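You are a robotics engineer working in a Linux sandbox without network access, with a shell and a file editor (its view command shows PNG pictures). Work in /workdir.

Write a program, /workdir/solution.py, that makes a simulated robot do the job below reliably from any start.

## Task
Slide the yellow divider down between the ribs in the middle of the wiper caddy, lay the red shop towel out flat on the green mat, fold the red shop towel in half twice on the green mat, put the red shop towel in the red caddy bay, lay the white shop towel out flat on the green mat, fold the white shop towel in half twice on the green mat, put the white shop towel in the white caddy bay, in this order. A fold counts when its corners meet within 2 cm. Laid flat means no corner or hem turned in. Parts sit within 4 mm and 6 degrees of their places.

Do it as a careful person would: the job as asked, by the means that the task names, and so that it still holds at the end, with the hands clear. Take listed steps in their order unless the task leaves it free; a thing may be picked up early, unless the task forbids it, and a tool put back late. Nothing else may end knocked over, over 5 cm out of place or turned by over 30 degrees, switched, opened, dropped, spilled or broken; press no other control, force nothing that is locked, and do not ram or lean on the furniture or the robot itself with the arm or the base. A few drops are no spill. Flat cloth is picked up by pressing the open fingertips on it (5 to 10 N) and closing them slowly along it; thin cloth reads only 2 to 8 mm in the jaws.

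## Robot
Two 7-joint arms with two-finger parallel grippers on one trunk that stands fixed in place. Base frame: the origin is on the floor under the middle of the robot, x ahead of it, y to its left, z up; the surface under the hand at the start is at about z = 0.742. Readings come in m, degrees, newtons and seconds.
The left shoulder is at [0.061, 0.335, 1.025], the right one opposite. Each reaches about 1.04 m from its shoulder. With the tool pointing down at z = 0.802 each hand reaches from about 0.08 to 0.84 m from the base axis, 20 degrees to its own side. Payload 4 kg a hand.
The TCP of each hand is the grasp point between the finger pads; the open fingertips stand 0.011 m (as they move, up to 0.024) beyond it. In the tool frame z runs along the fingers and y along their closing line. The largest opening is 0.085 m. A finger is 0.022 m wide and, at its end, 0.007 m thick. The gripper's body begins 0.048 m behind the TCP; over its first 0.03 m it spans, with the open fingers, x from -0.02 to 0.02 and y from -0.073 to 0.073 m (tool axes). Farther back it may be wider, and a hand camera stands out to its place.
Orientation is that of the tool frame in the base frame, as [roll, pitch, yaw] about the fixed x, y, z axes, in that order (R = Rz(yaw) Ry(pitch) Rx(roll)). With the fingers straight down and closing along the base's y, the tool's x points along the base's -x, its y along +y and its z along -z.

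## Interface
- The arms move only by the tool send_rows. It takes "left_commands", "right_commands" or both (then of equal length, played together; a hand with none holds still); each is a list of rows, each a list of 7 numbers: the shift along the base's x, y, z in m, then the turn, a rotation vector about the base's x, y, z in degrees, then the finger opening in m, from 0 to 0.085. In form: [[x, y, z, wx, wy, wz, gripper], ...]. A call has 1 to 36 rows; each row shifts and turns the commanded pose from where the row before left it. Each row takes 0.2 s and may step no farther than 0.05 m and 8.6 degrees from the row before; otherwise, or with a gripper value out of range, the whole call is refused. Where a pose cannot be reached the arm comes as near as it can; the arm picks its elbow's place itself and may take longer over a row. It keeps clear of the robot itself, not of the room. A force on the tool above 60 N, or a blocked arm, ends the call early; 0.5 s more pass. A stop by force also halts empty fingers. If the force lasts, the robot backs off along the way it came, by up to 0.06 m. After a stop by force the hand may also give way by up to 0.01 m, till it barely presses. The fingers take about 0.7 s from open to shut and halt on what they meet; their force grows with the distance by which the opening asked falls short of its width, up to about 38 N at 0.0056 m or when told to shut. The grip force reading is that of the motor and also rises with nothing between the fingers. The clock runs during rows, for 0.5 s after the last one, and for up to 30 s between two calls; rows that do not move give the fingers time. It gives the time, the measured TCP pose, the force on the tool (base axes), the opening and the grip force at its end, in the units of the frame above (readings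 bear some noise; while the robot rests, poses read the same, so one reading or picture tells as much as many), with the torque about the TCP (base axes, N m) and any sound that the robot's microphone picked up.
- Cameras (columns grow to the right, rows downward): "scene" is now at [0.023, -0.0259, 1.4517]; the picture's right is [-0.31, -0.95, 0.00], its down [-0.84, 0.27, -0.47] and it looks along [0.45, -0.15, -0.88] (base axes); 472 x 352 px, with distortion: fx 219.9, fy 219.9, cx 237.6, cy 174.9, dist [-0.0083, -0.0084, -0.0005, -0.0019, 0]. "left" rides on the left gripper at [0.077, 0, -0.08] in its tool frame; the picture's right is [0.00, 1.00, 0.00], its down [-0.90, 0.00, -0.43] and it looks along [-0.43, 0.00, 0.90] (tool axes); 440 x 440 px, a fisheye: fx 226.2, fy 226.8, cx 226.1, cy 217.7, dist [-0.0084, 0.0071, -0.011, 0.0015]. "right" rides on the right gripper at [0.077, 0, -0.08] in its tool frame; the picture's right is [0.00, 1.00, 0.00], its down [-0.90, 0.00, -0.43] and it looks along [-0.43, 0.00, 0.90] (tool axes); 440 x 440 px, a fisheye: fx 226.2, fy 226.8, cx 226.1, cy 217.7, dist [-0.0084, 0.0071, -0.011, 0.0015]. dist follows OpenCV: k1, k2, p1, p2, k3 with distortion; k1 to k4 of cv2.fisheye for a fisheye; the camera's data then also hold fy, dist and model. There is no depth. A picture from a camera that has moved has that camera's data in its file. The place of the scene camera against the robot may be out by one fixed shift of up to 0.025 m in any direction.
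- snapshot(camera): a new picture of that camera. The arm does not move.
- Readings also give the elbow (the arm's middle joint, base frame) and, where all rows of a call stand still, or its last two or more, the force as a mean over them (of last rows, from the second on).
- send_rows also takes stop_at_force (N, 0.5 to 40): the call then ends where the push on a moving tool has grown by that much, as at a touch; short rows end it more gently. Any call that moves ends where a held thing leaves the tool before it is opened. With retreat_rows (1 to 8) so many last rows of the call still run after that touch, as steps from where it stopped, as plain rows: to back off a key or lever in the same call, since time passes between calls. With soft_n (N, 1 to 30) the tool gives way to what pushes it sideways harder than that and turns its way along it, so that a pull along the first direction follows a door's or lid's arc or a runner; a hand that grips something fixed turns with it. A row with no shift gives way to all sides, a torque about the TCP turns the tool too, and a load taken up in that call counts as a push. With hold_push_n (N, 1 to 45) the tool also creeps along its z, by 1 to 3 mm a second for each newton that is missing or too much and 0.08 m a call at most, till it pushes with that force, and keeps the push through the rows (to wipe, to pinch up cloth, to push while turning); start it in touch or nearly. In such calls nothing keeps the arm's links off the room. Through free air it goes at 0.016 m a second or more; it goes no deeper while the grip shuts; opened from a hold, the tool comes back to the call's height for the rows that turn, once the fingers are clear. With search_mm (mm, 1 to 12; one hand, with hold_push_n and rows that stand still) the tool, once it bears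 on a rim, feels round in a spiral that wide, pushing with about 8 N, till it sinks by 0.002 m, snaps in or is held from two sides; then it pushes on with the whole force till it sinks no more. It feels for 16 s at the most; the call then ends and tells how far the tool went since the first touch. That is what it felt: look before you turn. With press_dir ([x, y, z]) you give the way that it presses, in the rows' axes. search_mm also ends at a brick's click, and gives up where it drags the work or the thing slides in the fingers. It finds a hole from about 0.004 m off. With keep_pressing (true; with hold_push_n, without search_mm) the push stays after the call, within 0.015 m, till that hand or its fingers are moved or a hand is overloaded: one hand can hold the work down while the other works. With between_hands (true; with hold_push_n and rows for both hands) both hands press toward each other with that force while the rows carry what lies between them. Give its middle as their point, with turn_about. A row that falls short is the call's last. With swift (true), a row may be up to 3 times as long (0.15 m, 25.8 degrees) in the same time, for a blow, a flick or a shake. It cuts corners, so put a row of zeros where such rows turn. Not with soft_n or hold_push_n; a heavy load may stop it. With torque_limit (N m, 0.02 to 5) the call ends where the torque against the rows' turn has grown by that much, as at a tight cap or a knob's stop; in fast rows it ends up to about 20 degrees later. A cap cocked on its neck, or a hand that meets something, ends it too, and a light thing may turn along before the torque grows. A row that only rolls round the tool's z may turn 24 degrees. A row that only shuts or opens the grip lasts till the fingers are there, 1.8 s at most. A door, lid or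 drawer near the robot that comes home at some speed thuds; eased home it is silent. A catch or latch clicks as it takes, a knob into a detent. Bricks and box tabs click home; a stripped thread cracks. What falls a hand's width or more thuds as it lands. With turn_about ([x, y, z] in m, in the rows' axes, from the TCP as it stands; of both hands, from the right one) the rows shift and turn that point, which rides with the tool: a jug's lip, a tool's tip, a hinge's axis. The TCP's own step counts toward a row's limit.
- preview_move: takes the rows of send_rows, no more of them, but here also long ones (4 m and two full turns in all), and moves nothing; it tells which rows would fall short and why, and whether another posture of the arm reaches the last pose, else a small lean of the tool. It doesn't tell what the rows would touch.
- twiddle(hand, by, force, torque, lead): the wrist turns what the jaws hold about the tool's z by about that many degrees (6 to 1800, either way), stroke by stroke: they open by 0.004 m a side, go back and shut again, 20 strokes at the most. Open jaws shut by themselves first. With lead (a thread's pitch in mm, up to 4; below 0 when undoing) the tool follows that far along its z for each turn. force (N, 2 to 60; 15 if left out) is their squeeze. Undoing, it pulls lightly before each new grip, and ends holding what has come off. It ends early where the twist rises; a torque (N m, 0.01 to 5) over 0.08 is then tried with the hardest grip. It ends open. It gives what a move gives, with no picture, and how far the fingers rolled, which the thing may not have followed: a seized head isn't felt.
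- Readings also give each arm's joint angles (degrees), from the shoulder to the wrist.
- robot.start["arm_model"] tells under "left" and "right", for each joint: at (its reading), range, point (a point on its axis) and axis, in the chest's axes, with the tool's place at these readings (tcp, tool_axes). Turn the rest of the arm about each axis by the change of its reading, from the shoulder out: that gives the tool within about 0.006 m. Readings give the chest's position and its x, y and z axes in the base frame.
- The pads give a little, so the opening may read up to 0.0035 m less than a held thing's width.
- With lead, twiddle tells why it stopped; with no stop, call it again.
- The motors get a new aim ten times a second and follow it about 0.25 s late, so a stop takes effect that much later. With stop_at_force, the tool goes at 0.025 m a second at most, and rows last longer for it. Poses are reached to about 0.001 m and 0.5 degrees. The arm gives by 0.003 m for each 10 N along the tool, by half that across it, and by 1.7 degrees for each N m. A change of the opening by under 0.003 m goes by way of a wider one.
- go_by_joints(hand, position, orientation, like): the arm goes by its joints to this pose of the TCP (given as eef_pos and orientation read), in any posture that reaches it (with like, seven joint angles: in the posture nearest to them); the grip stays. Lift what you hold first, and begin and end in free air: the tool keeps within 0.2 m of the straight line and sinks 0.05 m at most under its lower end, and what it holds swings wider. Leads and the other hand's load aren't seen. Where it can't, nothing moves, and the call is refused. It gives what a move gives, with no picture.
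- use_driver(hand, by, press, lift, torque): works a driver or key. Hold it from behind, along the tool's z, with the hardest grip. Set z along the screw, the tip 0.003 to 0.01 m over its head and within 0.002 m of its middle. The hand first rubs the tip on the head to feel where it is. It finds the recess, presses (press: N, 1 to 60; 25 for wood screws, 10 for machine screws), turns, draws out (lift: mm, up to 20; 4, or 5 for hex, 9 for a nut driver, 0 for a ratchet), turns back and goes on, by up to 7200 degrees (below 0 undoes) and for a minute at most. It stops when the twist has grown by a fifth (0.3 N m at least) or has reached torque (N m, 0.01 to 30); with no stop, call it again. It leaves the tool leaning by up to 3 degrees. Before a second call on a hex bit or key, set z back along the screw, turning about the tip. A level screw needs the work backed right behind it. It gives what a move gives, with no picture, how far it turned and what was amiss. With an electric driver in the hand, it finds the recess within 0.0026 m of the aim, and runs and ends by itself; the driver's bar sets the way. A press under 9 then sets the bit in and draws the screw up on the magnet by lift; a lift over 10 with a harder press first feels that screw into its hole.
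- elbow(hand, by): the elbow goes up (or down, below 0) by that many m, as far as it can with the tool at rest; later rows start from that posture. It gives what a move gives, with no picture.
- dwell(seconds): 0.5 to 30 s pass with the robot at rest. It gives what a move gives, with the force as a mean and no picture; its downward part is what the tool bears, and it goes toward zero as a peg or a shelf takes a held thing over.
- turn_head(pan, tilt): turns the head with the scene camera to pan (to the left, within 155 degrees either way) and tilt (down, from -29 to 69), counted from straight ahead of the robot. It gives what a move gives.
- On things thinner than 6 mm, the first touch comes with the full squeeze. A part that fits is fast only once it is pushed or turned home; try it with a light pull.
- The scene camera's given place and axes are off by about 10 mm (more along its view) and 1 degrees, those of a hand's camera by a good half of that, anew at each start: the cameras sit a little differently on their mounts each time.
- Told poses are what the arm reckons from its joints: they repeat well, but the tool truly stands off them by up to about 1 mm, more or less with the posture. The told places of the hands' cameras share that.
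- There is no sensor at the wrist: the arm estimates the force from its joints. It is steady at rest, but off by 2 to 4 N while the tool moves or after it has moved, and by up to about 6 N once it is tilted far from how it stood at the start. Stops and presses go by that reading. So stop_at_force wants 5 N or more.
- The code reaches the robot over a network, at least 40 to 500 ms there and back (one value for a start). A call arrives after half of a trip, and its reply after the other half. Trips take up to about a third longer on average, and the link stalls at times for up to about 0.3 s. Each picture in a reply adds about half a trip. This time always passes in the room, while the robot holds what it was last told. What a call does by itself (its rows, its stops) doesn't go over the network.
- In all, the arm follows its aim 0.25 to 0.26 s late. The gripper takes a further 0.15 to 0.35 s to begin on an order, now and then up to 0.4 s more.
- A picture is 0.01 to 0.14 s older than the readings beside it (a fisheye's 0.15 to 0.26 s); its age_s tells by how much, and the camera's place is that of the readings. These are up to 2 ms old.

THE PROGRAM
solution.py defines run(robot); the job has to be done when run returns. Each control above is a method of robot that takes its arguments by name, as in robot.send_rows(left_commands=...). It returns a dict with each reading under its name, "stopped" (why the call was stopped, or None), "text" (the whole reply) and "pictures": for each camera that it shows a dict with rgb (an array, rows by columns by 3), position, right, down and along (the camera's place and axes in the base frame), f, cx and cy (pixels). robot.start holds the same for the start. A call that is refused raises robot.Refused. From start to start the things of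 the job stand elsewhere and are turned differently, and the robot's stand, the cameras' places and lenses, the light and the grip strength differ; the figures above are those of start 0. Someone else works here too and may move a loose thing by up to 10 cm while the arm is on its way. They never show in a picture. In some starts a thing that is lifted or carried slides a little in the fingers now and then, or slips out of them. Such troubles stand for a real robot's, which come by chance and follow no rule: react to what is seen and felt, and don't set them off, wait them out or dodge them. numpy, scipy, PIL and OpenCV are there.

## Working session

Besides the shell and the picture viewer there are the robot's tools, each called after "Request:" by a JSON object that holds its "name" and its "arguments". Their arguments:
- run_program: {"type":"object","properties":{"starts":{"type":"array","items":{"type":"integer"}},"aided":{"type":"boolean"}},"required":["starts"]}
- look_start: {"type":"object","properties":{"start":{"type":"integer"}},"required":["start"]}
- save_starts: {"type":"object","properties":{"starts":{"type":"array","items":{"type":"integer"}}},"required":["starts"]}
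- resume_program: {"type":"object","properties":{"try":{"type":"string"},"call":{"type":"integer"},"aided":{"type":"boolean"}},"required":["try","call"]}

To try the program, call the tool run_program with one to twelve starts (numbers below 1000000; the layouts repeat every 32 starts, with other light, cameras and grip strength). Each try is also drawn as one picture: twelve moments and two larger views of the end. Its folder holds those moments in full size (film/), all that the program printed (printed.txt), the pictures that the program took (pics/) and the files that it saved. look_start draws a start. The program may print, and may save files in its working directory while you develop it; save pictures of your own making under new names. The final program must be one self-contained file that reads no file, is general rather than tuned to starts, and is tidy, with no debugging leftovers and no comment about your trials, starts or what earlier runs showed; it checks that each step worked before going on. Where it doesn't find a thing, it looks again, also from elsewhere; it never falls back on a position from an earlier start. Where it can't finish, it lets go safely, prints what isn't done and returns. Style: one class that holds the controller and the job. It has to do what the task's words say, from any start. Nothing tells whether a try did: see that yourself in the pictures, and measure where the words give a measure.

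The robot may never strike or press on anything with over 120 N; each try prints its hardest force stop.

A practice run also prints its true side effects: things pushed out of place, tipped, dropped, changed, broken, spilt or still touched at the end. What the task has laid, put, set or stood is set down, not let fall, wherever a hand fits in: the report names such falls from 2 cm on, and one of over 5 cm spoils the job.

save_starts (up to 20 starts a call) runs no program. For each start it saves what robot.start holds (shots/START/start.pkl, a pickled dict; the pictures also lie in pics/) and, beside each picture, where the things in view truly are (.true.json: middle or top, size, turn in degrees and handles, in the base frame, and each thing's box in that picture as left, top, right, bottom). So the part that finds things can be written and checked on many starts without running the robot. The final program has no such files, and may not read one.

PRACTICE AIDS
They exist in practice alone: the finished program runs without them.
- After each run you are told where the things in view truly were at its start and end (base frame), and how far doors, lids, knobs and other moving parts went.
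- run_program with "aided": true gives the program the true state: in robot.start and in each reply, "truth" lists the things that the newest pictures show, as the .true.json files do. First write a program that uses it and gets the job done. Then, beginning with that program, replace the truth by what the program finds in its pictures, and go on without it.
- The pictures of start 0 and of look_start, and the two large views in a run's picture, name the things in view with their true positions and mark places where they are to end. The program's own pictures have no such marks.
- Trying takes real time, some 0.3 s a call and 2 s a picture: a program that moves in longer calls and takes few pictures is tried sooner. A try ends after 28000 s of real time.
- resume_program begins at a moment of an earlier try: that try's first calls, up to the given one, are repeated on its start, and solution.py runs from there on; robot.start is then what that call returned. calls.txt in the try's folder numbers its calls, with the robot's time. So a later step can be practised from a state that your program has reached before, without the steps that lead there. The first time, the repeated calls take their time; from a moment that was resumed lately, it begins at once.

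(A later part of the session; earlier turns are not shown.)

```bash
cd /workdir; cat src/50_towel.py src/60_spread.py
```

```text
    # ------------------------------------------------------------------ seeing the towels

    def towel_in(self, view, colour):
        """The outline of the towel that lies on the table or the mat, or None."""
        cell = 0.002
        rgb, seen, places = self.top_view(view, self.on_mat(0.1, 0.15), 0.55, MAT_Z + 0.002, cell)
        bare = (self.mask_of(rgb, "table") | self.mask_of(rgb, "green")) & seen
        room = np.zeros(seen.shape, np.uint8)
        for patch in self.patches(cv2.erode(bare.astype(np.uint8), np.ones((3, 3))))[:1]:
            cv2.fillConvexPoly(room, cv2.convexHull(cv2.findNonZero(patch.astype(np.uint8))), 1)
        room = seen & (room > 0)
        if self.caddy is not None:
            away = self.unit(self.nearest_turn(self.caddy[2] + 90, self.bearing(self.caddy[:2] - self.mat[:2]), 180))
            room &= self.outside_box(places - 0.15 * away, self.caddy, CADDY_SIZE + 0.3) > 0.006
        cloth = (self.mask_of(rgb, colour) & room).astype(np.uint8)
        cloth = cv2.morphologyEx(cloth, cv2.MORPH_CLOSE, np.ones((3, 3)))
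        cloth = cv2.morphologyEx(cloth, cv2.MORPH_OPEN, np.ones((2, 2)), anchor=(0, 0))
        for patch in self.patches(cloth, 0.008 / cell ** 2):
            rim = (cv2.dilate(patch.astype(np.uint8), np.ones((9, 9))) > 0) & ~patch
            if bare[rim].mean() > 0.5 and cloth[patch].mean() > 0.75 and patch.sum() * cell ** 2 < 0.11:
                return self.outline_of(view, patch, places)
        return None

    def outline_of(self, view, patch, places):
        """The border of a patch of the top view, each point moved onto the edge in the picture."""
        contour = cv2.findContours(patch.astype(np.uint8), cv2.RETR_EXTERNAL, cv2.CHAIN_APPROX_NONE)[0][0]
        points = places[contour[:, 0, 1], contour[:, 0, 0]]
        along = np.roll(points, -3, axis=0) - np.roll(points, 3, axis=0)
        across = along[:, ::-1] * [1.0, -1.0] / (np.linalg.norm(along, axis=1, keepdims=True) + 1e-9)
        offsets = np.linspace(-0.007, 0.007, 29)
        probes = points[:, None] + offsets[:, None] * across[:, None]
        rgb, _ = self.sample(view, np.dstack([probes, np.full(probes.shape[:2], MAT_Z + 0.002)]))
        near, far = rgb[:, :3].mean(axis=1), rgb[:, -3:].mean(axis=1)
        share = np.einsum("ijk,ik->ij", rgb - near[:, None], far - near) / (np.sum((far - near) ** 2, axis=1) + 1e-6)[:, None]
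        shifts = [np.interp(0.5, np.maximum.accumulate(row), offsets) for row in share]
        return gaussian_filter1d(points + np.clip(shifts, -0.004, 0.004)[:, None] * across, 0.7, axis=0, mode="wrap")

    def locate_towel(self, colour, place=None, height=0.38):
        """The towel's outline, seen from above."""
        def finder(view):
            return self.towel_in(view, colour)

        if place is None:
            place = self.search(finder, colour + " towel", self.survey[::-1]).mean(axis=0)
        return self.look_down_on(place, height, finder, colour + " towel")[1]

    @staticmethod
    def area_of(outline):
        return cv2.contourArea(np.float32(outline * 1000)) * 1e-6

    @staticmethod
    def depth_in(outline, point):
        """How far a point lies inside an outline."""
        return cv2.pointPolygonTest(np.float32(outline * 1000), (1000 * float(point[0]), 1000 * float(point[1])), True) / 1000

    def corners_of(self, outline):
        """The largest quadrilateral in the outline's hull: far left, near left, near right, far right."""
        hull = outline[cv2.convexHull(np.float32(outline * 1000), returnPoints=False)[:, 0]]
        spans = hull[None] - hull[:, None]
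        areas = spans[:, :, None, 0] * spans[:, None, :, 1] - spans[:, :, None, 1] * spans[:, None, :, 0]
        first, third = np.unravel_index(np.argmax(np.ptp(areas, axis=2)), areas.shape[:2])
        corners = hull[[first, np.argmin(areas[first, third]), third, np.argmax(areas[first, third])]]
        return max((np.roll(corners, -k, axis=0) for k in range(4)),
                   key=lambda c: (c[0] + c[1] - c[2] - c[3])[1] + (c[0] + c[3] - c[1] - c[2])[0])

    @staticmethod
    def sides_of(corners):
        return np.linalg.norm(corners - np.roll(corners, -1, axis=0), axis=1)

    def overhang(self, outline):
        """How far an outline stands out over the mat's edge."""
        return self.outside_box(outline, self.mat, MAT_SIZE).max()

    def tip_angles(self, outline):
        """The angle of the outline at each of its four corners; one that is turned in is blunt."""
        ahead, behind = np.roll(outline, 7, axis=0) - outline, np.roll(outline, -7, axis=0) - outline
        cosines = np.sum(ahead * behind, axis=1) / np.linalg.norm(ahead, axis=1) / np.linalg.norm(behind, axis=1)
        return np.degrees(np.arccos([cosines[np.linalg.norm(outline - corner, axis=1) < 0.008].max()
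                                     for corner in self.corners_of(outline)]))

    def unevenness(self, outline):
        """How far the outline is from the whole square on the mat; up to 1 the towel lies flat."""
        return max((TOWEL_SIDE - self.sides_of(self.corners_of(outline)).min()) / 0.015,
                   (TOWEL_SIDE - np.sqrt(self.area_of(outline))) / 0.0095,
                   (self.tip_angles(outline).max() - 90) / 28, 1.2 + self.overhang(outline) / 0.01)

    # ------------------------------------------------------------------ pinching cloth

    def bite(self, outline, corner, outward, inward, tail):
        """Where the jaws' middle goes at a corner, with up to `tail` of cloth beyond the outer
        finger. The jaws close along `outward`, and `inward` leads from the corner along that hem."""
        offsets = np.arange(0.05, -0.15, -0.002)
        for aside in np.arange(0.009, 0.06, 0.003):
            on = np.array([self.depth_in(outline, corner + aside * inward + k * outward) > 0 for k in offsets])
            hem = int(np.argmax(on))
            spare = 0.002 * np.argmin(np.r_[on[hem:], False]) - PINCH_GAP - 0.006
            if spare >= 0.005:
                return corner + (aside + 0.004) * inward + (offsets[hem] - min(tail, spare) - PINCH_GAP / 2) * outward
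        return corner + 0.025 * (inward - outward)

    @staticmethod
    def fingertip(gap):
        """How far the fingertips stand beyond the TCP at this opening."""
        return FINGERTIP - 0.013 * (gap / OPEN) ** 2.5

    def tip_of(self, pose):
        return pose[:3] + self.rotation(pose).apply([0.0, 0.0, self.fingertip(pose[6])])

    def touching(self, hand, at, yaws, gap=PINCH_GAP, liked=0.0, tilt=(0.0, 0.0)):
        """The pose that sets both fingertips down at `at`. To reach it the hand may lean, but only
        about the jaws' closing line, since both fingers have to bear on the cloth."""
        poses = []
        for lean, yaw in itertools.product(sorted(range(-24, 46, 3), key=lambda lean: abs(lean - liked)), yaws):
            pose = np.r_[at, MAT_Z + 0.003, yaw, lean * self.unit(yaw) + tilt, gap]
            pose[:3] -= self.rotation(pose).apply([0.0, 0.0, self.fingertip(gap)])
            edge = np.clip(lean / 10, -1, 1) * FINGER_WIDTH / 2 * np.cos(np.radians(lean))
            pose[:3] += np.r_[-0.6 * edge * self.unit(yaw), FINGER_WIDTH / 2 * abs(np.sin(np.radians(lean)))]
            poses.append(pose)
        return min(poses, key=lambda pose: max(self.overreach(hand, pose), 0.003))

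    def still_there(self, hand, colour, outline):
        """Whether the hand's camera sees the towel where its outline was."""
        rgb, seen, places = self.top_view(self.shoot(hand), self.aim[hand], 0.09, MAT_Z + 0.006, 0.004)
        depth = np.apply_along_axis(lambda point: self.depth_in(outline, point), 2, places)
        bare = (self.mask_of(rgb, "table") | self.mask_of(rgb, "green"))[seen & (depth > 0.008)]
        cloth = self.mask_of(rgb, colour)[seen & (depth < -0.015) & (depth > -0.03)]
        return bare.sum() <= 0.1 * bare.size and cloth.sum() <= 0.35 * cloth.size

    def pinch(self, colour, outline, grasps, push=8.0, drift=(0.0, 0.0)):
        """Presses the open fingertips of one or both hands on the cloth and draws them together."""
        self.set_on(colour, outline, grasps)
        self.squeeze(grasps, push, drift)

    def set_on(self, colour, outline, grasps, waiting=None):
        """Sets the open fingertips down on the towel, after a look whether it has been moved."""
        goals = {hand: self.altered(grasps[hand], by=[0.0, 0.0, 0.06]) if hand in grasps else self.parking(hand)
                 for hand in HANDS if not self.holds_cloth(hand)}
        self.fly(settle=1, **{**goals, **(waiting or {})})
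        if not self.still_there(next(iter(grasps)), colour, outline):
            raise RuntimeError(f"the {colour} towel was not where it had been seen")
        self.move({**{hand: self.altered(pose, by=[0.0, 0.0, 0.012]) for hand, pose in grasps.items()}, "step": 0.02},
                  {**grasps, "step": 0.006})

    def squeeze(self, grasps, push, drift=(0.0, 0.0)):
        """Shuts the jaws slowly while they press on the cloth, then eases off and grips firmly."""
        width = max(self.aim[hand][6] for hand in grasps)
        for settle in (4, 1, 1):
            gap = max(map(self.gap, grasps))
            legs = [{**self.raised(grasps, 0.0, gap), "rows": settle}]
            for left in np.linspace(gap, 0.0, max(int(gap / SQUEEZE_STEP), 1) + 1)[1:]:
                shift = np.r_[np.multiply(drift, (gap - left) / width), self.fingertip(left) - self.fingertip(gap)]
                legs.append({hand: self.altered(self.aim[hand], by=shift, gap=left) for hand in grasps})
            if self.attempt(*legs, hold_push_n=push, press_dir=DOWN) or max(map(self.gap, grasps)) < 0.012:
                break
        self.take_hold(grasps)
        if min(map(self.gap, grasps)) < 0.001:
            raise RuntimeError("a pinch caught nothing")

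    def take_hold(self, hands):
        """Eases the shut fingers off the mat and makes them grip firmly."""
        eased = {hand: self.altered(self.aim[hand], z=self.measured(hand)[2] + 0.001, gap=0.0) for hand in hands}
        self.let_go({**eased, "rows": 2})
        for _ in range(2):
            weak = [hand for hand in hands if self.now[hand + "_grasp_force"] < 13]
            if weak:
                self.attempt({hand: self.altered(eased[hand], gap=self.gap(hand) + 0.0032) for hand in weak},
                             {hand: eased[hand] for hand in weak})
        for hand in hands:
            self.aim[hand][6] = 0.0

    def scoop(self, hand, colour, outline, edge, way, width, beyond, lean, push, drift):
        """Takes all layers at an edge that faces `way`: the inner finger holds them down, and the
        outer one scrapes over the mat from `beyond` the edge and curls them up."""
        out = self.unit(way)
        for _ in range(2):
            edge = edge + self.depth_in(outline, edge) * out
        yaw = self.nearest_turn(way + 90, 100 * SIDE[hand], 180)
        grasp = self.touching(hand, edge - (width / 2 - beyond) * out, [yaw], width, tilt=lean * out)
        self.pinch(colour, outline, {hand: grasp}, push, -drift * (width / 2 - 0.003) * out)

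    def holds_cloth(self, hand):
        return self.aim[hand][6] == 0.0 and self.gap(hand) > 0.0008

    def raised(self, hands, height, gap=None):
        return {hand: self.altered(self.aim[hand], by=[0.0, 0.0, height], gap=gap) for hand in hands}

    def carry(self, *legs):
        """Moves with cloth in the jaws, and checks that it is still there."""
        hands = [hand for hand in HANDS if any(hand in leg for leg in legs)]
        if not self.attempt(*legs) or min(map(self.gap, hands)) < 0.0008:
            raise RuntimeError(self.now["stopped"] or "the cloth could not be carried there")

    def let_go(self, *legs, **options):
        """Plays legs in which the jaws give up the cloth, also past a stop for that very reason."""
        for leg in legs:
            if not self.attempt(leg, **options) and "left the tool" in (self.now["stopped"] or ""):
                self.attempt(leg, **options)

    # ------------------------------------------------------------------ spreading with one hand

    def towel_place(self):
        """Where on the mat a flat towel is best in reach of both hands."""
        return self.on_mat(np.clip((0.533 - self.mat[0]) / 3, -0.015, 0.015), np.clip(-self.mat[1] / 5, 0.0, 0.028))

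    def tip_grasp(self, hand, outline, tip, outward, inward):
        outward = self.unit(self.bearing(outward))
        across = self.unit(self.nearest_turn(self.bearing(outward) + 90, self.bearing(inward), 180))
        yaws = [self.nearest_turn(self.bearing(outward) + 90, turn * SIDE[hand], 180) for turn in (80, 160)]
        return self.touching(hand, self.bite(outline, tip, outward, across, 0.006), yaws)

    def drag(self, colour, outline):
        """Draws the towel onto the mat by its leading corner, which pulls the hems there straight."""
        middle = outline.mean(axis=0)
        hand = "left" if middle[1] > self.mat[1] - 0.03 else "right"
        lead = -SIDE[hand] * self.unit(self.mat[2] + 90)
        way = 1 if (middle - self.mat[:2]) @ self.unit(self.mat[2]) < 0.08 else -1
        ahead = way * self.unit(self.mat[2])
        corner = max(self.corners_of(outline), key=lambda point: point @ (ahead + lead))
        outward = self.unit(self.bearing(corner - middle)) + 0.7 * lead
        self.pinch(colour, outline, {hand: self.tip_grasp(hand, outline, corner, outward, -ahead)})
        self.carry({**self.raised([hand], 0.05), "step": 0.025})
        end = self.towel_place() + (0.09 - 0.015 * way) * ahead + 0.115 * lead
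        entry = end - 0.235 * lead + np.clip((self.aim[hand][:2] - end) @ ahead, -0.2, 0.0) * ahead
        self.trail(hand, entry, 0.09, end)

    def shake_out(self, colour, outline, shunned):
        """Lifts the bunched towel by a tip till it hangs free, and trails it over the mat."""
        middle, choices = outline.mean(axis=0), []
        for hand, tip in itertools.product(HANDS, self.corners_of(outline)):
            grasp = self.tip_grasp(hand, outline, tip, tip - middle, self.mat[:2] - tip)
            score = np.linalg.norm(tip - middle) + (tip - middle) @ [-0.1, 0.1] + 0.02 * SIDE[hand]
            score -= 20 * self.overreach(hand, grasp) + max(self.overhang(tip[None]), 0.0)
            score -= 0.1 * sum(np.linalg.norm(tip - place) < 0.03 for place in shunned)
            choices.append((score, hand, grasp, tip))
        _, hand, grasp, tip = max(choices, key=lambda choice: choice[0])
        shunned.append(tip)
        self.pinch(colour, outline, {hand: grasp})
        self.carry({**self.raised([hand], 0.15), "step": 0.03})
        self.hang_and_trail(hand)

    def hang_and_trail(self, hand):
        start, end = (0.26, -0.16) if hand == "left" else (-0.18, 0.21)
        left = self.unit(self.mat[2] + 90)
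        self.trail(hand, self.towel_place() + start * left, 0.39, self.towel_place() + end * left)

    def trail(self, hand, entry, height, end):
        """Takes what the hand holds from over `entry` down to `end`, and lets it go there."""
        path = [[*entry, TOUCH_Z + height], [*(0.77 * end + 0.23 * entry), TOUCH_Z + 0.05], [*end, TOUCH_Z + 0.006]]
        self.attempt(*({hand: self.reach(hand, point, self.aim[hand][3], 0.0), "step": 0.035} for point in path))
        if self.aim[hand][2] > TOUCH_Z + 0.03:
            self.attempt({hand: self.reach(hand, path[-1], self.aim[hand][3], 0.0), "step": 0.035})
        self.let_go({**self.raised([hand], 0.0, PINCH_GAP), "rows": 3})

    # ------------------------------------------------------------------ spreading with both hands

    @staticmethod
    def splay(spacing):
        """How far both hands lean apart at this spacing, so that their cameras stay clear."""
        return np.clip((0.235 - spacing) / 0.0034, 0.0, 24.0)

    def pair_places(self, ahead, spacing):
        middle = self.towel_place() + ahead * self.unit(self.mat[2])
        return {hand: middle + SIDE[hand] * spacing / 2 * self.unit(self.mat[2] + 90) for hand in HANDS}

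    def pair_at(self, ahead, height, spacing, tilt=0.0):
        """Both hands side by side, `ahead` of the middle of the towel's place and this high over it."""
        yaws = {hand: self.mat[2] + 90 * SIDE[hand] for hand in HANDS}
        return {hand: self.reach(hand, [*at, TOUCH_Z + height], yaws[hand], 0.0,
                                 self.splay(spacing) * self.unit(yaws[hand]) + tilt * self.unit(self.mat[2]))
                for hand, at in self.pair_places(ahead, spacing).items()}

    def spacing_of(self, poses):
        """The distance between the fingertips of both hands in these poses."""
        return np.linalg.norm((self.tip_of(poses["left"]) - self.tip_of(poses["right"]))[:2])

    def hem_grasps(self, outline, ends, way):
        """The pinches at the left and right ends of a far hem (way 1) or a near one (way -1)."""
        along = self.bearing(ends[0] - ends[1])
        places = [self.bite(outline, end, way * self.unit(along - 90), -SIDE[hand] * self.unit(along), TAIL)
                  for hand, end in zip(HANDS, ends)]
        splay = self.splay(np.linalg.norm(places[0] - places[1]))
        return {hand: self.touching(hand, at, [along - 90 + 90 * SIDE[hand]], liked=splay)
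                for hand, at in zip(HANDS, places)}

    def choose_hem(self, outline, liked, shunned):
        """The way, the grasps and the middle of the edge that both hands can best take, or None."""
        choices = []
        for pair in itertools.combinations(self.corners_of(outline), 2):
            ends = np.array(sorted(pair, key=lambda point: -point[1]))
            along, length = self.bearing(ends[0] - ends[1]), np.linalg.norm(ends[0] - ends[1])
            if abs(along - 90) > 55 or length < 0.19 or self.overhang(ends) > 0.06:
                continue
            beyond = (outline - ends[0]) @ self.unit(along - 90)
            way = 1 if beyond.max() < -beyond.min() else -1
            grasps = self.hem_grasps(outline, ends, way)
            tried = sum(np.linalg.norm(ends.mean(axis=0) - place) < 0.03 for place in shunned)
            if tried < 2 and self.spacing_of(grasps) > 0.16 and max(self.overreach(hand, grasps[hand]) for hand in HANDS) < 0.004:
                cost = abs(along - 90) / 45 + (way != liked) + abs(length - TOWEL_SIDE) / 0.05 + 0.5 * tried
                choices.append((cost + (way * beyond).max() / 0.05, way, grasps, ends.mean(axis=0)))
        return min(choices, key=lambda choice: choice[0])[1:] if choices else None

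    def hang_and_lay(self, colour, outline, way, grasps):
        """Lifts the towel by two corners till it hangs free, draws it taut and lays it down."""
        spacing = self.spacing_of(grasps) - 0.012
        widest = TOWEL_SIDE - 0.023 if self.area_of(outline) > 0.8 * TOWEL_SIDE ** 2 else 0.36
        self.pinch(colour, outline, grasps)
        self.carry({**self.raised(HANDS, 0.03), "step": 0.015},
                   self.pair_at(0.0, 0.2, spacing), self.pair_at(-0.19 * way, 0.29, spacing), {"rows": 2})
        if spacing < widest:
            self.attempt({**self.pair_at(-0.19 * way, 0.29, widest), "step": 0.003}, stop_at_force=7)
        spacing = self.spacing_of(self.aim) - 0.005
        tilt, retreat = LANDING
        self.carry({**self.pair_at(-0.19 * way, 0.26, spacing), "step": 0.02},
                   {**self.pair_at(0.02 * way, 0.055, spacing, -tilt * way), "step": 0.03},
                   {**self.pair_at((0.087 - TAIL + retreat) * way, TAIL + 0.004, spacing, -tilt * way), "step": 0.015},
                   {"rows": 1}, {**self.pair_at((0.087 - TAIL) * way, 0.003, spacing, -tilt * way), "step": 0.008})
        self.stroke_out(way, spacing)

    def stroke_out(self, way, spacing):
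        """Presses the pinched hem on the mat and draws its pleat flat between the parting fingers."""
        def pressing(ahead, gap, wider=0.0):
            return {hand: self.touching(hand, at, [self.mat[2] + 90 * SIDE[hand]], gap, self.splay(spacing))
                    for hand, at in self.pair_places((ahead - TAIL) * way, spacing + wider).items()}

        self.carry(pressing(0.087, 0.0))
        self.attempt({**pressing(0.087, 0.0), "rows": 4}, {**pressing(0.125, 0.04, 0.003), "rows": 7, "ramp": True},
                     {**pressing(0.142, 0.068, 0.005), "rows": 6, "ramp": True}, {"rows": 2}, hold_push_n=7)
        self.let_go({**self.raised(HANDS, 0.03, 0.068), "step": 0.015})

    def pull_apart(self, ends, length):
        """Presses a fingertip on each end of a diagonal and draws it out to this length."""
        along = self.unit(self.bearing(ends[0] - ends[1]))
        stroke = (length - np.linalg.norm(ends[0] - ends[1])) / 2

        def tips(out, height=0.0):
            return {hand: self.reach(hand, [*(end + SIDE[hand] * (out - 0.033) * along), TOUCH_Z + height], 90 * SIDE[hand], 0.0)
                    for hand, end in zip(HANDS, ends)}

        self.fly(**tips(0.0, 0.025))
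        self.move({**tips(0.0), "step": 0.01})
        self.attempt({**tips(0.0), "rows": 4}, {**tips(stroke + 0.003), "step": 0.003}, {"rows": 1},
                     hold_push_n=8, press_dir=DOWN)
        self.move({**tips(stroke, -0.002)}, {**tips(stroke, 0.03), "step": 0.01})

    def square_up(self, colour, outline):
        """Draws out the short diagonal of a towel that lies askew; gives its new outline."""
        corners = self.corners_of(outline)
        short, long = sorted((corners[[0, 2]], corners[[1, 3]]), key=lambda ends: np.linalg.norm(ends[0] - ends[1]))
        if np.linalg.norm(long[0] - long[1]) - np.linalg.norm(short[0] - short[1]) < 0.012:
            return outline
        self.pull_apart(short, 0.428)
        return self.locate_towel(colour, outline.mean(axis=0))

    def give_up_cloth(self):
        """Lays down on the mat whatever cloth the hands hold, and opens them."""
        holding = [hand for hand in HANDS if self.holds_cloth(hand)]
        raised = [hand for hand in holding if self.aim[hand][2] > TOUCH_Z + 0.05]
        if len(raised) == 1:
            hand, other = raised[0], OTHER[raised[0]]
            self.attempt({other: self.altered(self.aim[other], z=max(self.aim[other][2], TRAVEL_Z), gap=OPEN)})
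            self.attempt({other: self.parking(other)})
            self.hang_and_trail(hand)
        elif raised:
            shift = self.towel_place() - (self.aim["left"][:2] + self.aim["right"][:2]) / 2
            self.attempt({**{hand: self.altered(self.aim[hand], by=shift, z=TOUCH_Z + 0.02) for hand in HANDS}, "step": 0.03})
        self.let_go({**{hand: self.altered(self.aim[hand], gap=max(self.aim[hand][6], PINCH_GAP))
                        for hand in HANDS}, "rows": 3})

    def spread(self, colour, outline):
        """Lays the towel out flat on the mat and gives its outline."""
        shunned, best, idle, way = [], 0.0, 0, 1
        for turn in range(24):
            if self.unevenness(outline) < 1.0 + 0.05 * max(turn - 8, 0):
                outline = self.square_up(colour, outline)
                if self.unevenness(outline) < 1.15 + 0.05 * max(turn - 8, 0):
                    return outline
            openness = self.area_of(outline) / TOWEL_SIDE ** 2
            idle = 0 if openness > min(best + 0.03, 0.75) else idle + 1
            best = max(best, openness)
            hem = self.choose_hem(outline, way, shunned) if idle < 4 else None
            try:
                if hem is not None:
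                    shunned.append(hem[2])
                    self.hang_and_lay(colour, outline, *hem[:2])
                elif self.overhang(outline.mean(axis=0)[None]) > 0.0:
                    self.drag(colour, outline)
                else:
                    best = 0.0
                    self.shake_out(colour, outline, shunned)
                place, way, shunned = self.towel_place(), 1 if hem is None else -hem[0], []
            except RuntimeError as trouble:
                print(f"Spreading the {colour} towel again: {trouble}")
                self.give_up_cloth()
                place = outline.mean(axis=0)
            outline = self.locate_towel(colour, place)
        raise RuntimeError(f"the {colour} towel could not be laid flat")
```

```bash
cd /workdir; cat src/20_camera.py src/30_mat.py; cat mk.sh ph.sh; cat dev/devbase.py dev/b4.py dev/b7.py dev/var.py dev/e73.py dev/args.py dev/which.py
```

```text
    # ------------------------------------------------------------------ cameras

    def shoot(self, camera):
        return self.view_of(camera, self.robot.snapshot(camera=camera)["pictures"][camera])

    def view_of(self, camera, picture):
        """A picture with its camera's place, the pixels that show the room, and their tints."""
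        view = dict(picture, camera=camera,
                    axes=np.array([picture["right"], picture["down"], picture["along"]], float))
        rgb = cv2.GaussianBlur(np.asarray(picture["rgb"], np.float32), (0, 0), 0.7)
        rows, columns = np.indices(rgb.shape[:2])
        free = np.ones(rgb.shape[:2], bool)
        if camera != "scene":
            aside, gap = np.abs(columns - picture["cx"]), self.gap(camera)
            free = (rows < 243) | ((aside < max(1300 * gap - 50, 600 * gap - 8)) & (rows < 345))
            free |= (aside > 48 + 950 * gap) & (rows < 285)
            free &= np.hypot(columns - picture["cx"], rows - picture["cy"]) < 240
        free[:2], free[-2:], free[:, :2], free[:, -2:] = False, False, False, False
        view["image"], view["free"] = rgb, free
        view["table"] = self.table_colour(view)
        return view

    @staticmethod
    def tint(rgb):
        logs = np.log(np.maximum(rgb, 0.0) + 3.0)
        return logs[..., [0, 2]] - logs[..., [1]]

    def table_colour(self, view):
        """The table top's colour in this picture, the reference for all other colours."""
        rgb = view["image"][view["free"] & (view["image"][..., 1] > 50)]
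        tints, centre = self.tint(rgb), TABLE_TINT
        for radius in (0.2, 0.12, 0.08):
            near = np.linalg.norm(tints - centre, axis=1) < radius
            if near.sum() < 200:
                return 130.0 * np.exp([centre[0], 0.0, centre[1]])
            centre = np.median(tints[near], axis=0)
        return np.median(rgb[near], axis=0)

    def placed(self, view, error=None):
        """The camera's place and axes, with the error of its mount taken out."""
        if error is None:
            error = self.mount_error.get(view["camera"], np.zeros(6))
        return (view["position"] + error[:3] @ view["axes"],
                Rotation.from_rotvec(error[3:]).as_matrix() @ view["axes"])

    def project(self, view, points):
        position, axes = self.placed(view)
        x, y, z = np.moveaxis((np.asarray(points, float) - position) @ axes.T, -1, 0)
        k = view["dist"]
        if view["model"] == "fisheye":
            radius = np.hypot(x, y) + 1e-12
            angle = np.arctan2(radius, z)
            scale = angle * np.polyval([k[3], k[2], k[1], k[0], 1.0], angle ** 2) / radius
        else:
            z = np.maximum(z, 1e-6)
            scale = np.polyval([k[1], k[0], 1.0], np.minimum((x * x + y * y) / z ** 2, 2.5)) / z
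        return np.stack([view["cx"] + view["f"] * x * scale, view["cy"] + view["fy"] * y * scale], -1)

    def rays(self, view, pixels, error=None):
        """The place of a hand's camera and the directions in which it sees these pixels."""
        position, axes = self.placed(view, error)
        offset = (np.asarray(pixels, float) - [view["cx"], view["cy"]]) / [view["f"], view["fy"]]
        radius = np.linalg.norm(offset, axis=-1, keepdims=True) + 1e-12
        angle, k = radius, view["dist"]
        for _ in range(5):
            angle = radius / np.polyval([k[3], k[2], k[1], k[0], 1.0], angle ** 2)
        return position, np.concatenate([offset / radius * np.sin(angle), np.cos(angle)], -1) @ axes

    def on_level(self, view, pixels, z, error=None):
        position, directions = self.rays(view, pixels, error)
        return position[:2] + directions[..., :2] * (z - position[2]) / directions[..., 2:]

    @staticmethod
    def read(view, pixels):
        """Colours (over the table's) at a 2D array of pixels, and where they show the room."""
        u, v = np.moveaxis(pixels.astype(np.float32), -1, 0)
        rgb = cv2.remap(view["image"], u, v, cv2.INTER_LINEAR)
        seen = cv2.remap(view["free"].astype(np.uint8), u, v, cv2.INTER_NEAREST) > 0
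        return rgb * (130.0 / view["table"]), seen

    def sample(self, view, points):
        return self.read(view, self.project(view, points))

    def top_view(self, view, centre, half, z, cell):
        """The picture as a map of the level z: its colours, what is seen, and the cells' places."""
        steps = np.arange(-half, half, cell)
        places = np.stack(np.meshgrid(centre[0] + steps, centre[1] + steps, indexing="ij"), -1)
        rgb, seen = self.sample(view, np.dstack([places, np.full(places.shape[:2], z)]))
        return rgb, seen, places

    def mask_of(self, rgb, colour):
        tints = self.tint(rgb)
        nearest = np.argmin([np.linalg.norm(tints - tint, axis=-1) for _, tint in TINTS], axis=0)
        return np.array([name == colour for name, _ in TINTS])[nearest] & (rgb.max(axis=-1) > 40)

    @staticmethod
    def patches(mask, least=1):
        """The connected parts of a mask with their holes filled, the largest first."""
        contours, _ = cv2.findContours(mask.astype(np.uint8), cv2.RETR_EXTERNAL, cv2.CHAIN_APPROX_NONE)
        contours = sorted((c for c in contours if cv2.contourArea(c) >= least),
                          key=cv2.contourArea, reverse=True)
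        return [cv2.drawContours(np.zeros(mask.shape, np.uint8), [c], -1, 1, -1) > 0 for c in contours]

    def box_of(self, points, near_turn=0.0):
        """Middle, size and turn of the least rectangle round the points, turned about as given."""
        _, _, turn = cv2.minAreaRect(np.asarray(points, np.float32) * 1000)
        turn = self.nearest_turn(turn, near_turn, 90.0)
        axes = np.array([self.unit(turn), self.unit(turn + 90)])
        low, high = (points @ axes.T).min(axis=0), (points @ axes.T).max(axis=0)
        return (low + high) / 2 @ axes, high - low, turn

    def sharpen(self, view, pixels, across):
        """Moves pixels along `across` onto the edge there. Gives those that lie on a clear edge,
        and the colours beyond it."""
        across = across / (np.linalg.norm(across, axis=1, keepdims=True) + 1e-12)
        offsets = np.linspace(-4.0, 4.0, 33)
        rgb, seen = self.read(view, pixels[:, None] + offsets[:, None] * across[:, None])
        near, far = rgb[:, :4].mean(axis=1), rgb[:, -4:].mean(axis=1)
        contrast = np.linalg.norm(far - near, axis=1)
        clear = seen.all(axis=1) & (contrast > 25)
        share = np.einsum("ijk,ik->ij", rgb - near[:, None], far - near)[clear] / contrast[clear, None] ** 2
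        crossing = [np.interp(0.5, np.maximum.accumulate(row), offsets) for row in share]
        return pixels[clear] + np.reshape(crossing, (-1, 1)) * across[clear], far[clear]

    def border(self, view, mask, every=1):
        """The pixels on the outer border of a mask of the picture, and the colours beyond them."""
        contours, _ = cv2.findContours(mask.astype(np.uint8), cv2.RETR_EXTERNAL, cv2.CHAIN_APPROX_NONE)
        pixels = [contour[::every, 0] for contour in contours if len(contour) > 12]
        if not pixels:
            return np.zeros((0, 2)), np.zeros((0, 3))
        u, v = np.vstack(pixels).T
        down, right = np.gradient(cv2.GaussianBlur(mask.astype(np.float32), (0, 0), 2.0))
        return self.sharpen(view, np.stack([u, v], -1).astype(float), -np.stack([right[v, u], down[v, u]], -1))

    def coloured(self, view, colour):
        """The mask of the picture's pixels that have this colour."""
        return self.mask_of(view["image"] * (130.0 / view["table"]), colour) & view["free"]

    def outside_box(self, points, box, size):
        """How far level points lie outside a rectangle (x, y, turn); below 0 inside it."""
        axes = np.array([self.unit(box[2]), self.unit(box[2] + 90)])
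        return (np.abs((points - box[:2]) @ axes.T) - np.asarray(size) / 2).max(axis=-1)

    def looking_at(self, hand, target, height, yaw=None):
        """The pose whose camera stands `height` above the mat's level, over the target."""
        yaw = 90.0 * SIDE[hand] if yaw is None else yaw
        at = np.asarray(target[:2]) + (0.077 - 0.03 * height) * self.unit(yaw)
        return self.reach(hand, [*at, MAT_Z + height - 0.08], yaw, OPEN, pivot=height - 0.08)

    def look(self, hand, pose):
        self.fly(settle=2, **{hand: pose, OTHER[hand]: self.parking(OTHER[hand])})
        return self.shoot(hand)

    # ------------------------------------------------------------------ the mat

    def mat_in(self, view):
        """Middle and turn of the green patch that best matches the mat, or None."""
        cell = 0.005
        rgb, seen, places = self.top_view(view, (0.6, 0.0), 0.7, MAT_Z, cell)
        table = self.mask_of(rgb, "table") & seen
        for patch in self.patches(self.mask_of(rgb, "green") & seen, 0.4 * MAT_SIZE.prod() / cell ** 2):
            middle, size, turn = self.box_of(places[patch])
            rim = (cv2.dilate(patch.astype(np.uint8), np.ones((7, 7))) > 0) & ~patch & seen
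            if np.abs(size - MAT_SIZE).max() < 0.05 and table[rim].mean() > 0.4:
                return np.r_[middle, turn]
        return None

    def find_mat(self):
        for camera in ("scene", "right", "left"):
            self.mat = self.mat_in(self.view_of(camera, self.robot.start["pictures"][camera]))
            if self.mat is not None:
                return
        for hand, y in itertools.product(("right", "left"), (0.1, -0.05, 0.3)):
            self.fly(**{hand: self.looking_at(hand, (0.52, y * SIDE[hand]), 0.42),
                        OTHER[hand]: self.parking(OTHER[hand])})
            for camera in (hand, "scene"):
                self.mat = self.mat_in(self.shoot(camera))
                if self.mat is not None:
                    return
        raise RuntimeError("the green mat was not found")

    def on_mat(self, ahead, left):
        return self.mat[:2] + ahead * self.unit(self.mat[2]) + left * self.unit(self.mat[2] + 90)

    def search(self, finder, name, views=()):
        """What `finder` finds in these views or, failing that, in new ones from all round the mat."""
        for view in views:
            found = finder(view)
            if found is not None:
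                return found
        for hand, ahead, aside, yaw in (("right", 0.05, 0.0, 0), ("right", 0.05, 0.3, 90),
                                        ("left", 0.05, 0.3, 90), ("right", 0.2, 0.1, 90),
                                        ("left", 0.2, 0.1, 90), ("left", -0.05, 0.0, 0)):
            pose = self.looking_at(hand, self.on_mat(ahead, aside * SIDE[hand]), 0.38, yaw * SIDE[hand])
            found = finder(self.look(hand, pose))
            if found is not None:
                return found
        raise RuntimeError(f"the {name} was not found")

    def look_down_on(self, place, height, finder, name):
        """Looks from above at a thing thought to be there, and follows it if it is elsewhere."""
        for _ in range(3):
            hand = "right" if place[1] < self.mat[1] + 0.15 else "left"
            view = self.look(hand, self.looking_at(hand, place, height))
            found = self.search(finder, name, [view])
            seen_at = np.atleast_2d(found[0] if isinstance(found, tuple) else found)[:, :2].mean(axis=0)
            if np.linalg.norm(seen_at - place[:2]) < 0.17 * height:
                break
            place = seen_at
        return view, found

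    def calibrate(self, hand):
        """Finds how the hand's camera sits on its mount, from several views of the mat's edges."""
        views = []
        for yaw, height, ahead, aside in ((0, 0.33, -0.03, 0.03), (170, 0.3, -0.02, 0.05),
                                          (130, 0.22, -0.1, 0.12), (90, 0.33, 0.0, 0.03)):
            pose = self.looking_at(hand, self.on_mat(ahead, aside * SIDE[hand]), height, yaw * SIDE[hand])
            views.append(self.look(hand, pose))
            if len(views) == 1 and self.mat_in(views[0]) is not None:
                self.mat = self.mat_in(views[0])
        self.fit_mount(hand, views)
        self.survey += views

    def fit_mount(self, hand, views):
        edges = []
        for view in views:
            pixels, beyond = self.border(view, self.coloured(view, "green"), every=6)
            edges.append(pixels[self.mask_of(beyond, "table")])

        def off_edge(guess):
            points = [self.on_level(view, pixels, MAT_Z, guess[:6]) for view, pixels in zip(views, edges)]
            return self.outside_box(np.vstack(points), guess[6:9], guess[9:])

        guess = np.r_[self.mount_error[hand], self.mat, MAT_SIZE]
        for span in (0.04, 0.004):
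            near = np.abs(off_edge(guess)) < span
            if near.sum() < 150:
                raise RuntimeError("too little of the mat's edge was seen")
            fit = least_squares(lambda x: 1000 * np.r_[off_edge(x)[near], 0.05 * x[:3], 0.03 * x[3:6],
                                                       3.0 * (x[9:] - MAT_SIZE)],
                                guess, loss="soft_l1", f_scale=0.4, x_scale="jac")
            guess = fit.x
        self.mount_error[hand], self.mat = guess[:6], guess[6:9]
#!/bin/bash
# mk.sh experiment-files...
cd /workdir; cat src/[0-8]*.py dev/devbase.py dev/which.py "$@" > solution.py; python3 -m py_compile solution.py; date
#!/bin/bash
cd /workdir; date; d=$(ls runs | tail -1 | cut -c1-3); for r in runs/${d}_*; do echo "== $r"; grep -h "${1:-PHASE\|TROUBLE\|DONE\|Error\|GAPS\|VAR}" $r/log.txt | cut -c4-${2:-130}; done


import time, traceback, pickle
np.set_printoptions(precision=4, suppress=True, linewidth=220)


class Spy:
    """Counts and logs the robot's calls."""
    def __init__(s, robot, log):
        s._r = robot; s._log = log; s.n = 0; s.start = robot.start; s.Refused = robot.Refused; s.truth = {}; s.t = 0
        s.see(robot.start)
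    def see(s, r):
        for t in r.get('truth', []) or []:
            s.truth[t['name']] = t
    def __getattr__(s, name):
        f = getattr(s._r, name)
        def call(**kw):
            r = f(**kw); s.n += 1; s.see(r); s.t = r.get('t', s.t)
            if name != 'snapshot' and 't' in r:
                import inspect
                who = [x.function for x in inspect.stack(0)[1:7] if x.function not in ('attempt', 'move', 'call')][:2]
                out = f"[{s.n}] t={r['t']} {'<'.join(who)}"
                for h in HANDS:
                    if h + '_commands' in kw or kw.get('hand') == h:
                        out += f" | {h[0]}{len(kw.get(h + '_commands', []))} {r[h+'_eef_pos']} F={r[h+'_wrist_force']} gap={r[h+'_finger_gap']*1000:.1f} g={r[h+'_grasp_force']} j7={r[h+'_joint angles'][6]:.0f}"
                extra = [l for l in r['text'].split('\n') if not l.startswith(('t:', 'left_', 'right_', 'chest', 'head', 'left joints allow', 'right joints allow', 'stops so far'))]
                s._log(out, *(['!!'] + extra if extra else []))
            return r
        return call


class Dev(TowelJob):
    def __init__(s, robot):
        s.logf = open('log.txt', 'w')
        spy = Spy(robot, s.log)
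        if 'left_eef_pos' not in robot.start:
            spy.start = spy.dwell(seconds=0.5)
        super().__init__(spy)
        s.shots = 0
    def log(s, *a):
        print(*a, file=s.logf, flush=True)
    def resume(s):
        for h in HANDS:
            g = 0.0 if s.now[h + '_grasp_force'] > 6 else min(OPEN, s.gap(h))
            s.aim[h] = s.measured(h, SIDE[h] * (145 - s.now[h + '_joint angles'][6]), g)
    def shoot(s, camera):
        v = super().shoot(camera)
        s.keep(v)
        return v
    def keep(s, v):
        import inspect
        who = inspect.stack(0)[2].function
        if who in ('_phase', 'state'): who += '_' + inspect.stack(0)[2].frame.f_locals['tag'].replace(' ', '')
        if who == 'look' and inspect.stack(0)[4].function == 'close_look': who += '_' + inspect.stack(0)[4].frame.f_locals['tag']
        if who == 'look' and inspect.stack(0)[3].function == 'stow': who += '_stowed'
        d = {k: x for k, x in v.items() if k not in ('image', 'free')}
        d.update(truth=dict(s.robot.truth), mount=dict(s.mount_error), mat=s.mat, caddy=s.caddy, gaps={h: s.gap(h) for h in HANDS}, aim={h: s.aim[h].copy() for h in HANDS}, now={k: x for k, x in s.now.items() if k not in ('pictures', 'truth', 'text')}, who=who)
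        pickle.dump(d, open(f'v{s.robot.n:04d}_{v["camera"]}_{who}.pkl', 'wb'))
        s.log(f'[{s.robot.n}] shoot', v['camera'], who)
    def locate_towel(s, colour, *a):
        o = super().locate_towel(colour, *a); s.tw(colour, 'seen'); return o
    def T(s, name):
        return s.robot.truth.get(name)
    def tw(s, name, tag=''):
        t = s.T(name + ' shop towel')
        if t:
            s.log('   TRUTH', tag, name, t['own_corners'], 'open', t['lies_open'], 'top', t['top_z'])
            return np.array(t['own_corners'])


def trace(*names):
    for name in names:
        def make(name):
            base = getattr(TowelJob, name)
            def wrapped(s, *a, **k):
                r = base(s, *a, **k)
                def short(x):
                    if isinstance(x, Rotation): return str(np.round(x.as_euler('xyz', degrees=True), 2))
                    if isinstance(x, (tuple, list)): return '(' + ', '.join(short(y) for y in x) + ')'
                    if isinstance(x, dict): return '{..}'
                    if isinstance(x, np.ndarray) and x.size > 24: return f'<{x.shape}>'
                    if isinstance(x, float): return f'{x:.4f}'
                    return str(x).replace('\n', '')
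                s.log(f'   >> {name}{short(a)} = {short(r)}')
                return r
            return wrapped
        setattr(Dev, name, make(name))


import random, inspect
G = globals()
LIMIT = 760
def vary(j, **choices):
    picked = {k: random.choice(v) for k, v in choices.items()}
    G.update(picked); j.log('   VAR', picked)
def layers(j, tag):
    t = j.T(j.colour + ' shop towel')
    if not t: return
    a = 1000 * np.array(t['own_corners'])
    if tag == 'flat':
        m = a.mean(axis=0); ang = np.degrees(np.arctan2(a[:, 1] - m[1], a[:, 0] - m[0]))
        j.order = list(np.argsort(ang))
        j.log('   PHASE flat', j.colour, 't', j.robot.t, 'sides', np.linalg.norm(a - np.roll(a, -1, 0), axis=1).round(), 'diag', np.round([np.linalg.norm(a[0] - a[2]), np.linalg.norm(a[1] - a[3])]), 'z', (a[:, 2] - 742).round(), 'top', t['top_z'], 'open', t['lies_open'])
        return
    a = a[j.order]; d = sorted(np.linalg.norm(p - q) for p, q in itertools.combinations(a, 2)); m = a.mean(axis=0)
    f = lambda v: '[' + ' '.join('%3.0f' % x for x in v) + ']'
    j.log('   PHASE', tag, 'max %.0f' % (d[1] if tag == 'F1' else d[-1]), 'x', f(a[:, 0] - m[0]), 'y', f(a[:, 1] - m[1]), 'z', f(a[:, 2] - 742), 'at', f(m[:2]), 'top', t['top_z'], t['lies_open'], 'gap %.1f %.1f' % (1000 * j.gap('left'), 1000 * j.gap('right')))
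def wrap(name, tag=None, after=None, **choices):
    base = getattr(Dev, name)
    def f(s, *a, **k):
        if choices: vary(s, **choices)
        if a and isinstance(a[0], str) and a[0] in ('red', 'white'): s.colour = a[0]
        s.log('   DO', name, 't', s.robot.t)
        if s.robot.t > LIMIT and name in ('hang_and_lay', 'drag', 'shake_out', 'insert_divider'): raise TimeoutError
        try: r = base(s, *a, **k)
        except RuntimeError as e:
            s.log('   TROUBLE in', name, e); raise
        if tag: layers(s, tag)
        if after: after(s)
        return r
    setattr(Dev, name, f)
def carry(s, *legs):
    who, up = [f.function for f in inspect.stack(0)[1:3]]
    second = who == 'halve' and up == 'fold_again'
    if second and len(legs) == 4: s.shoot('right'); s.shoot('left'); layers(s, 'pinched')
    if who == 'stow' and len(legs) == 3: s.shoot('right'); layers(s, 'taken')
    TowelJob.carry(s, *legs)
    if who == 'stow': s.shoot('right'); layers(s, {3: 'lifted', 2: 'hung'}.get(len(legs), 'in'))
    if second: s.shoot('right'); layers(s, 'hanging' if len(legs) == 4 else 'laid')
Dev.carry = carry
def squeeze(s, *a, **k):
    if inspect.stack(0)[1].function == 'fold_again': s.shoot('right'); layers(s, 'peeled')
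    TowelJob.squeeze(s, *a, **k)
Dev.squeeze = squeeze
Dev.unevenness = lambda s, o: s.log('   unevenness =', TowelJob.unevenness(s, o)) or TowelJob.unevenness(s, o)
trace('is_folded', 'divider_is_seated', 'slide_in', 'line_up', 'choose_hold', 'divider_between', 'pick_up_fallen')
def setup(F1={}, F2={}, ST={}):
    for n in ('hang_and_lay', 'drag', 'shake_out', 'pull_apart', 'insert_divider', 'level_divider', 'stand_up', 'locate_caddy', 'withdraw'): wrap(n)
    wrap('spread', 'flat'); wrap('fold_once', 'F1', **F1); wrap('fold_again', 'F2', **F2); wrap('stow', 'stowed', **ST)
def run(robot):
    j = Dev(robot)
    try:
        j.work()
        j.log('DONE t', j.robot.t)
    except Exception:
        j.log(traceback.format_exc())
        j.withdraw()

LIMIT = 190
def note(s, tag, cam='right'):
    s.shoot(cam); layers(s, tag)
def carry(s, *legs):
    who, up = [f.function for f in inspect.stack(0)[1:3]]
    second = who == 'halve' and up == 'fold_again'
    if who == 'stow' and len(legs) == 3: note(s, 'taken')
    TowelJob.carry(s, *legs)
    if who == 'stow': note(s, {3: 'lifted', 2: 'hung'}.get(len(legs), 'in'))
    if second and len(legs) == 2: note(s, 'hanging')
Dev.carry = carry
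def squeeze(s, *a, **k):
    TowelJob.squeeze(s, *a, **k)
    if inspect.stack(0)[1].function == 'fold_again' and 'right' in a[0]: note(s, 'pinched')
Dev.squeeze = squeeze
def hems_from_above(s, *a):
    r = TowelJob.hems_from_above(s, *a); layers(s, 'hems%s %.0f' % ((1000 * r[0]).round().astype(int), 1000 * r[1])); return r
Dev.hems_from_above = hems_from_above
setup()
def run(robot):
    j = Dev(robot); k = BATCH.index(which(robot)) if which(robot) in BATCH else 0; colour = j.colour = 'red'
    picked = {name: v[(k // every) % len(v)] for name, (every, v) in VARY.items()}; G.update(picked); j.log('   VAR', picked)
    try:
        j.get_bearings(); j.locate_caddy()
        o = j.spread(colour, j.locate_towel(colour))
        for step in (j.fold_once, j.fold_again):
            o = step(colour, o)
        a = np.array(j.T(colour + ' shop towel')['own_corners'])
        if max(np.linalg.norm(p - q) for p, q in itertools.combinations(a, 2)) < 0.06: j.stow(colour, o)
    except Exception:
        j.log(traceback.format_exc())
BATCH = [0,1,2,3,6,7,9,14,15,18,21,23]
VARY = dict(HEM_GAP=(1, [0.05, 0.085]), STOW_ASIDE=(2, [0.012, 0.028]))

def run(robot):
    j = resumed(robot); j.colour = colour = COLOUR
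    try:
        o = j.towel_in(j.shoot('right'), colour); layers(j, 'flat')
        o = j.fold_again(colour, j.fold_once(colour, o))
        a = np.array(j.T(colour + ' shop towel')['own_corners'])
        if max(np.linalg.norm(p - q) for p, q in itertools.combinations(a, 2)) < 0.04 or MOCK: j.stow(colour, o)
    except Exception:
        j.log(traceback.format_exc())
COLOUR='red'
STARTS = {0: [0.4483, 0.1056, 1.0644], 1: [0.4152, 0.1977, 1.0816], 2: [0.4117, 0.2041, 1.0783], 3: [0.4648, 0.2818, 1.075], 4: [0.4865, 0.2421, 1.0557], 5: [0.5036, 0.203, 0.9941], 6: [0.4649, 0.2811, 1.0601], 7: [0.4351, 0.15, 1.0672], 8: [0.5326, 0.1048, 1.007], 9: [0.505, 0.2755, 1.0309], 10: [0.507, 0.1956, 1.0284], 11: [0.4424, 0.1254, 1.0382], 12: [0.4249, 0.1749, 1.0634], 13: [0.4826, 0.2495, 1.0455], 14: [0.5162, 0.3409, 0.9929], 15: [0.5327, 0.1052, 1.0098], 16: [0.4899, 0.2349, 1.0527], 17: [0.422, 0.1827, 1.0804], 18: [0.5272, 0.1305, 0.9813], 19: [0.4273, 0.169, 1.0799], 20: [0.4764, 0.2627, 1.0024], 21: [0.5089, 0.1896, 0.9987], 22: [0.4901, 0.2345, 1.0525], 23: [0.3744, 0.0352, 1.012], 24: [0.5093, 0.1885, 1.0417], 25: [0.5026, 0.2041, 1.0075], 26: [0.4301, 0.1629, 1.0677], 27: [0.4487, 0.1005, 1.0349], 28: [0.5146, 0.1744, 1.0076], 29: [0.4425, 0.1242, 1.0508], 30: [0.4855, 0.2443, 1.05], 31: [0.469, 0.2756, 1.0458]}
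def which(robot):
    p = np.array(robot.start['left_eef_pos'])
    return min(STARTS, key=lambda k: np.linalg.norm(p - STARTS[k]))
```

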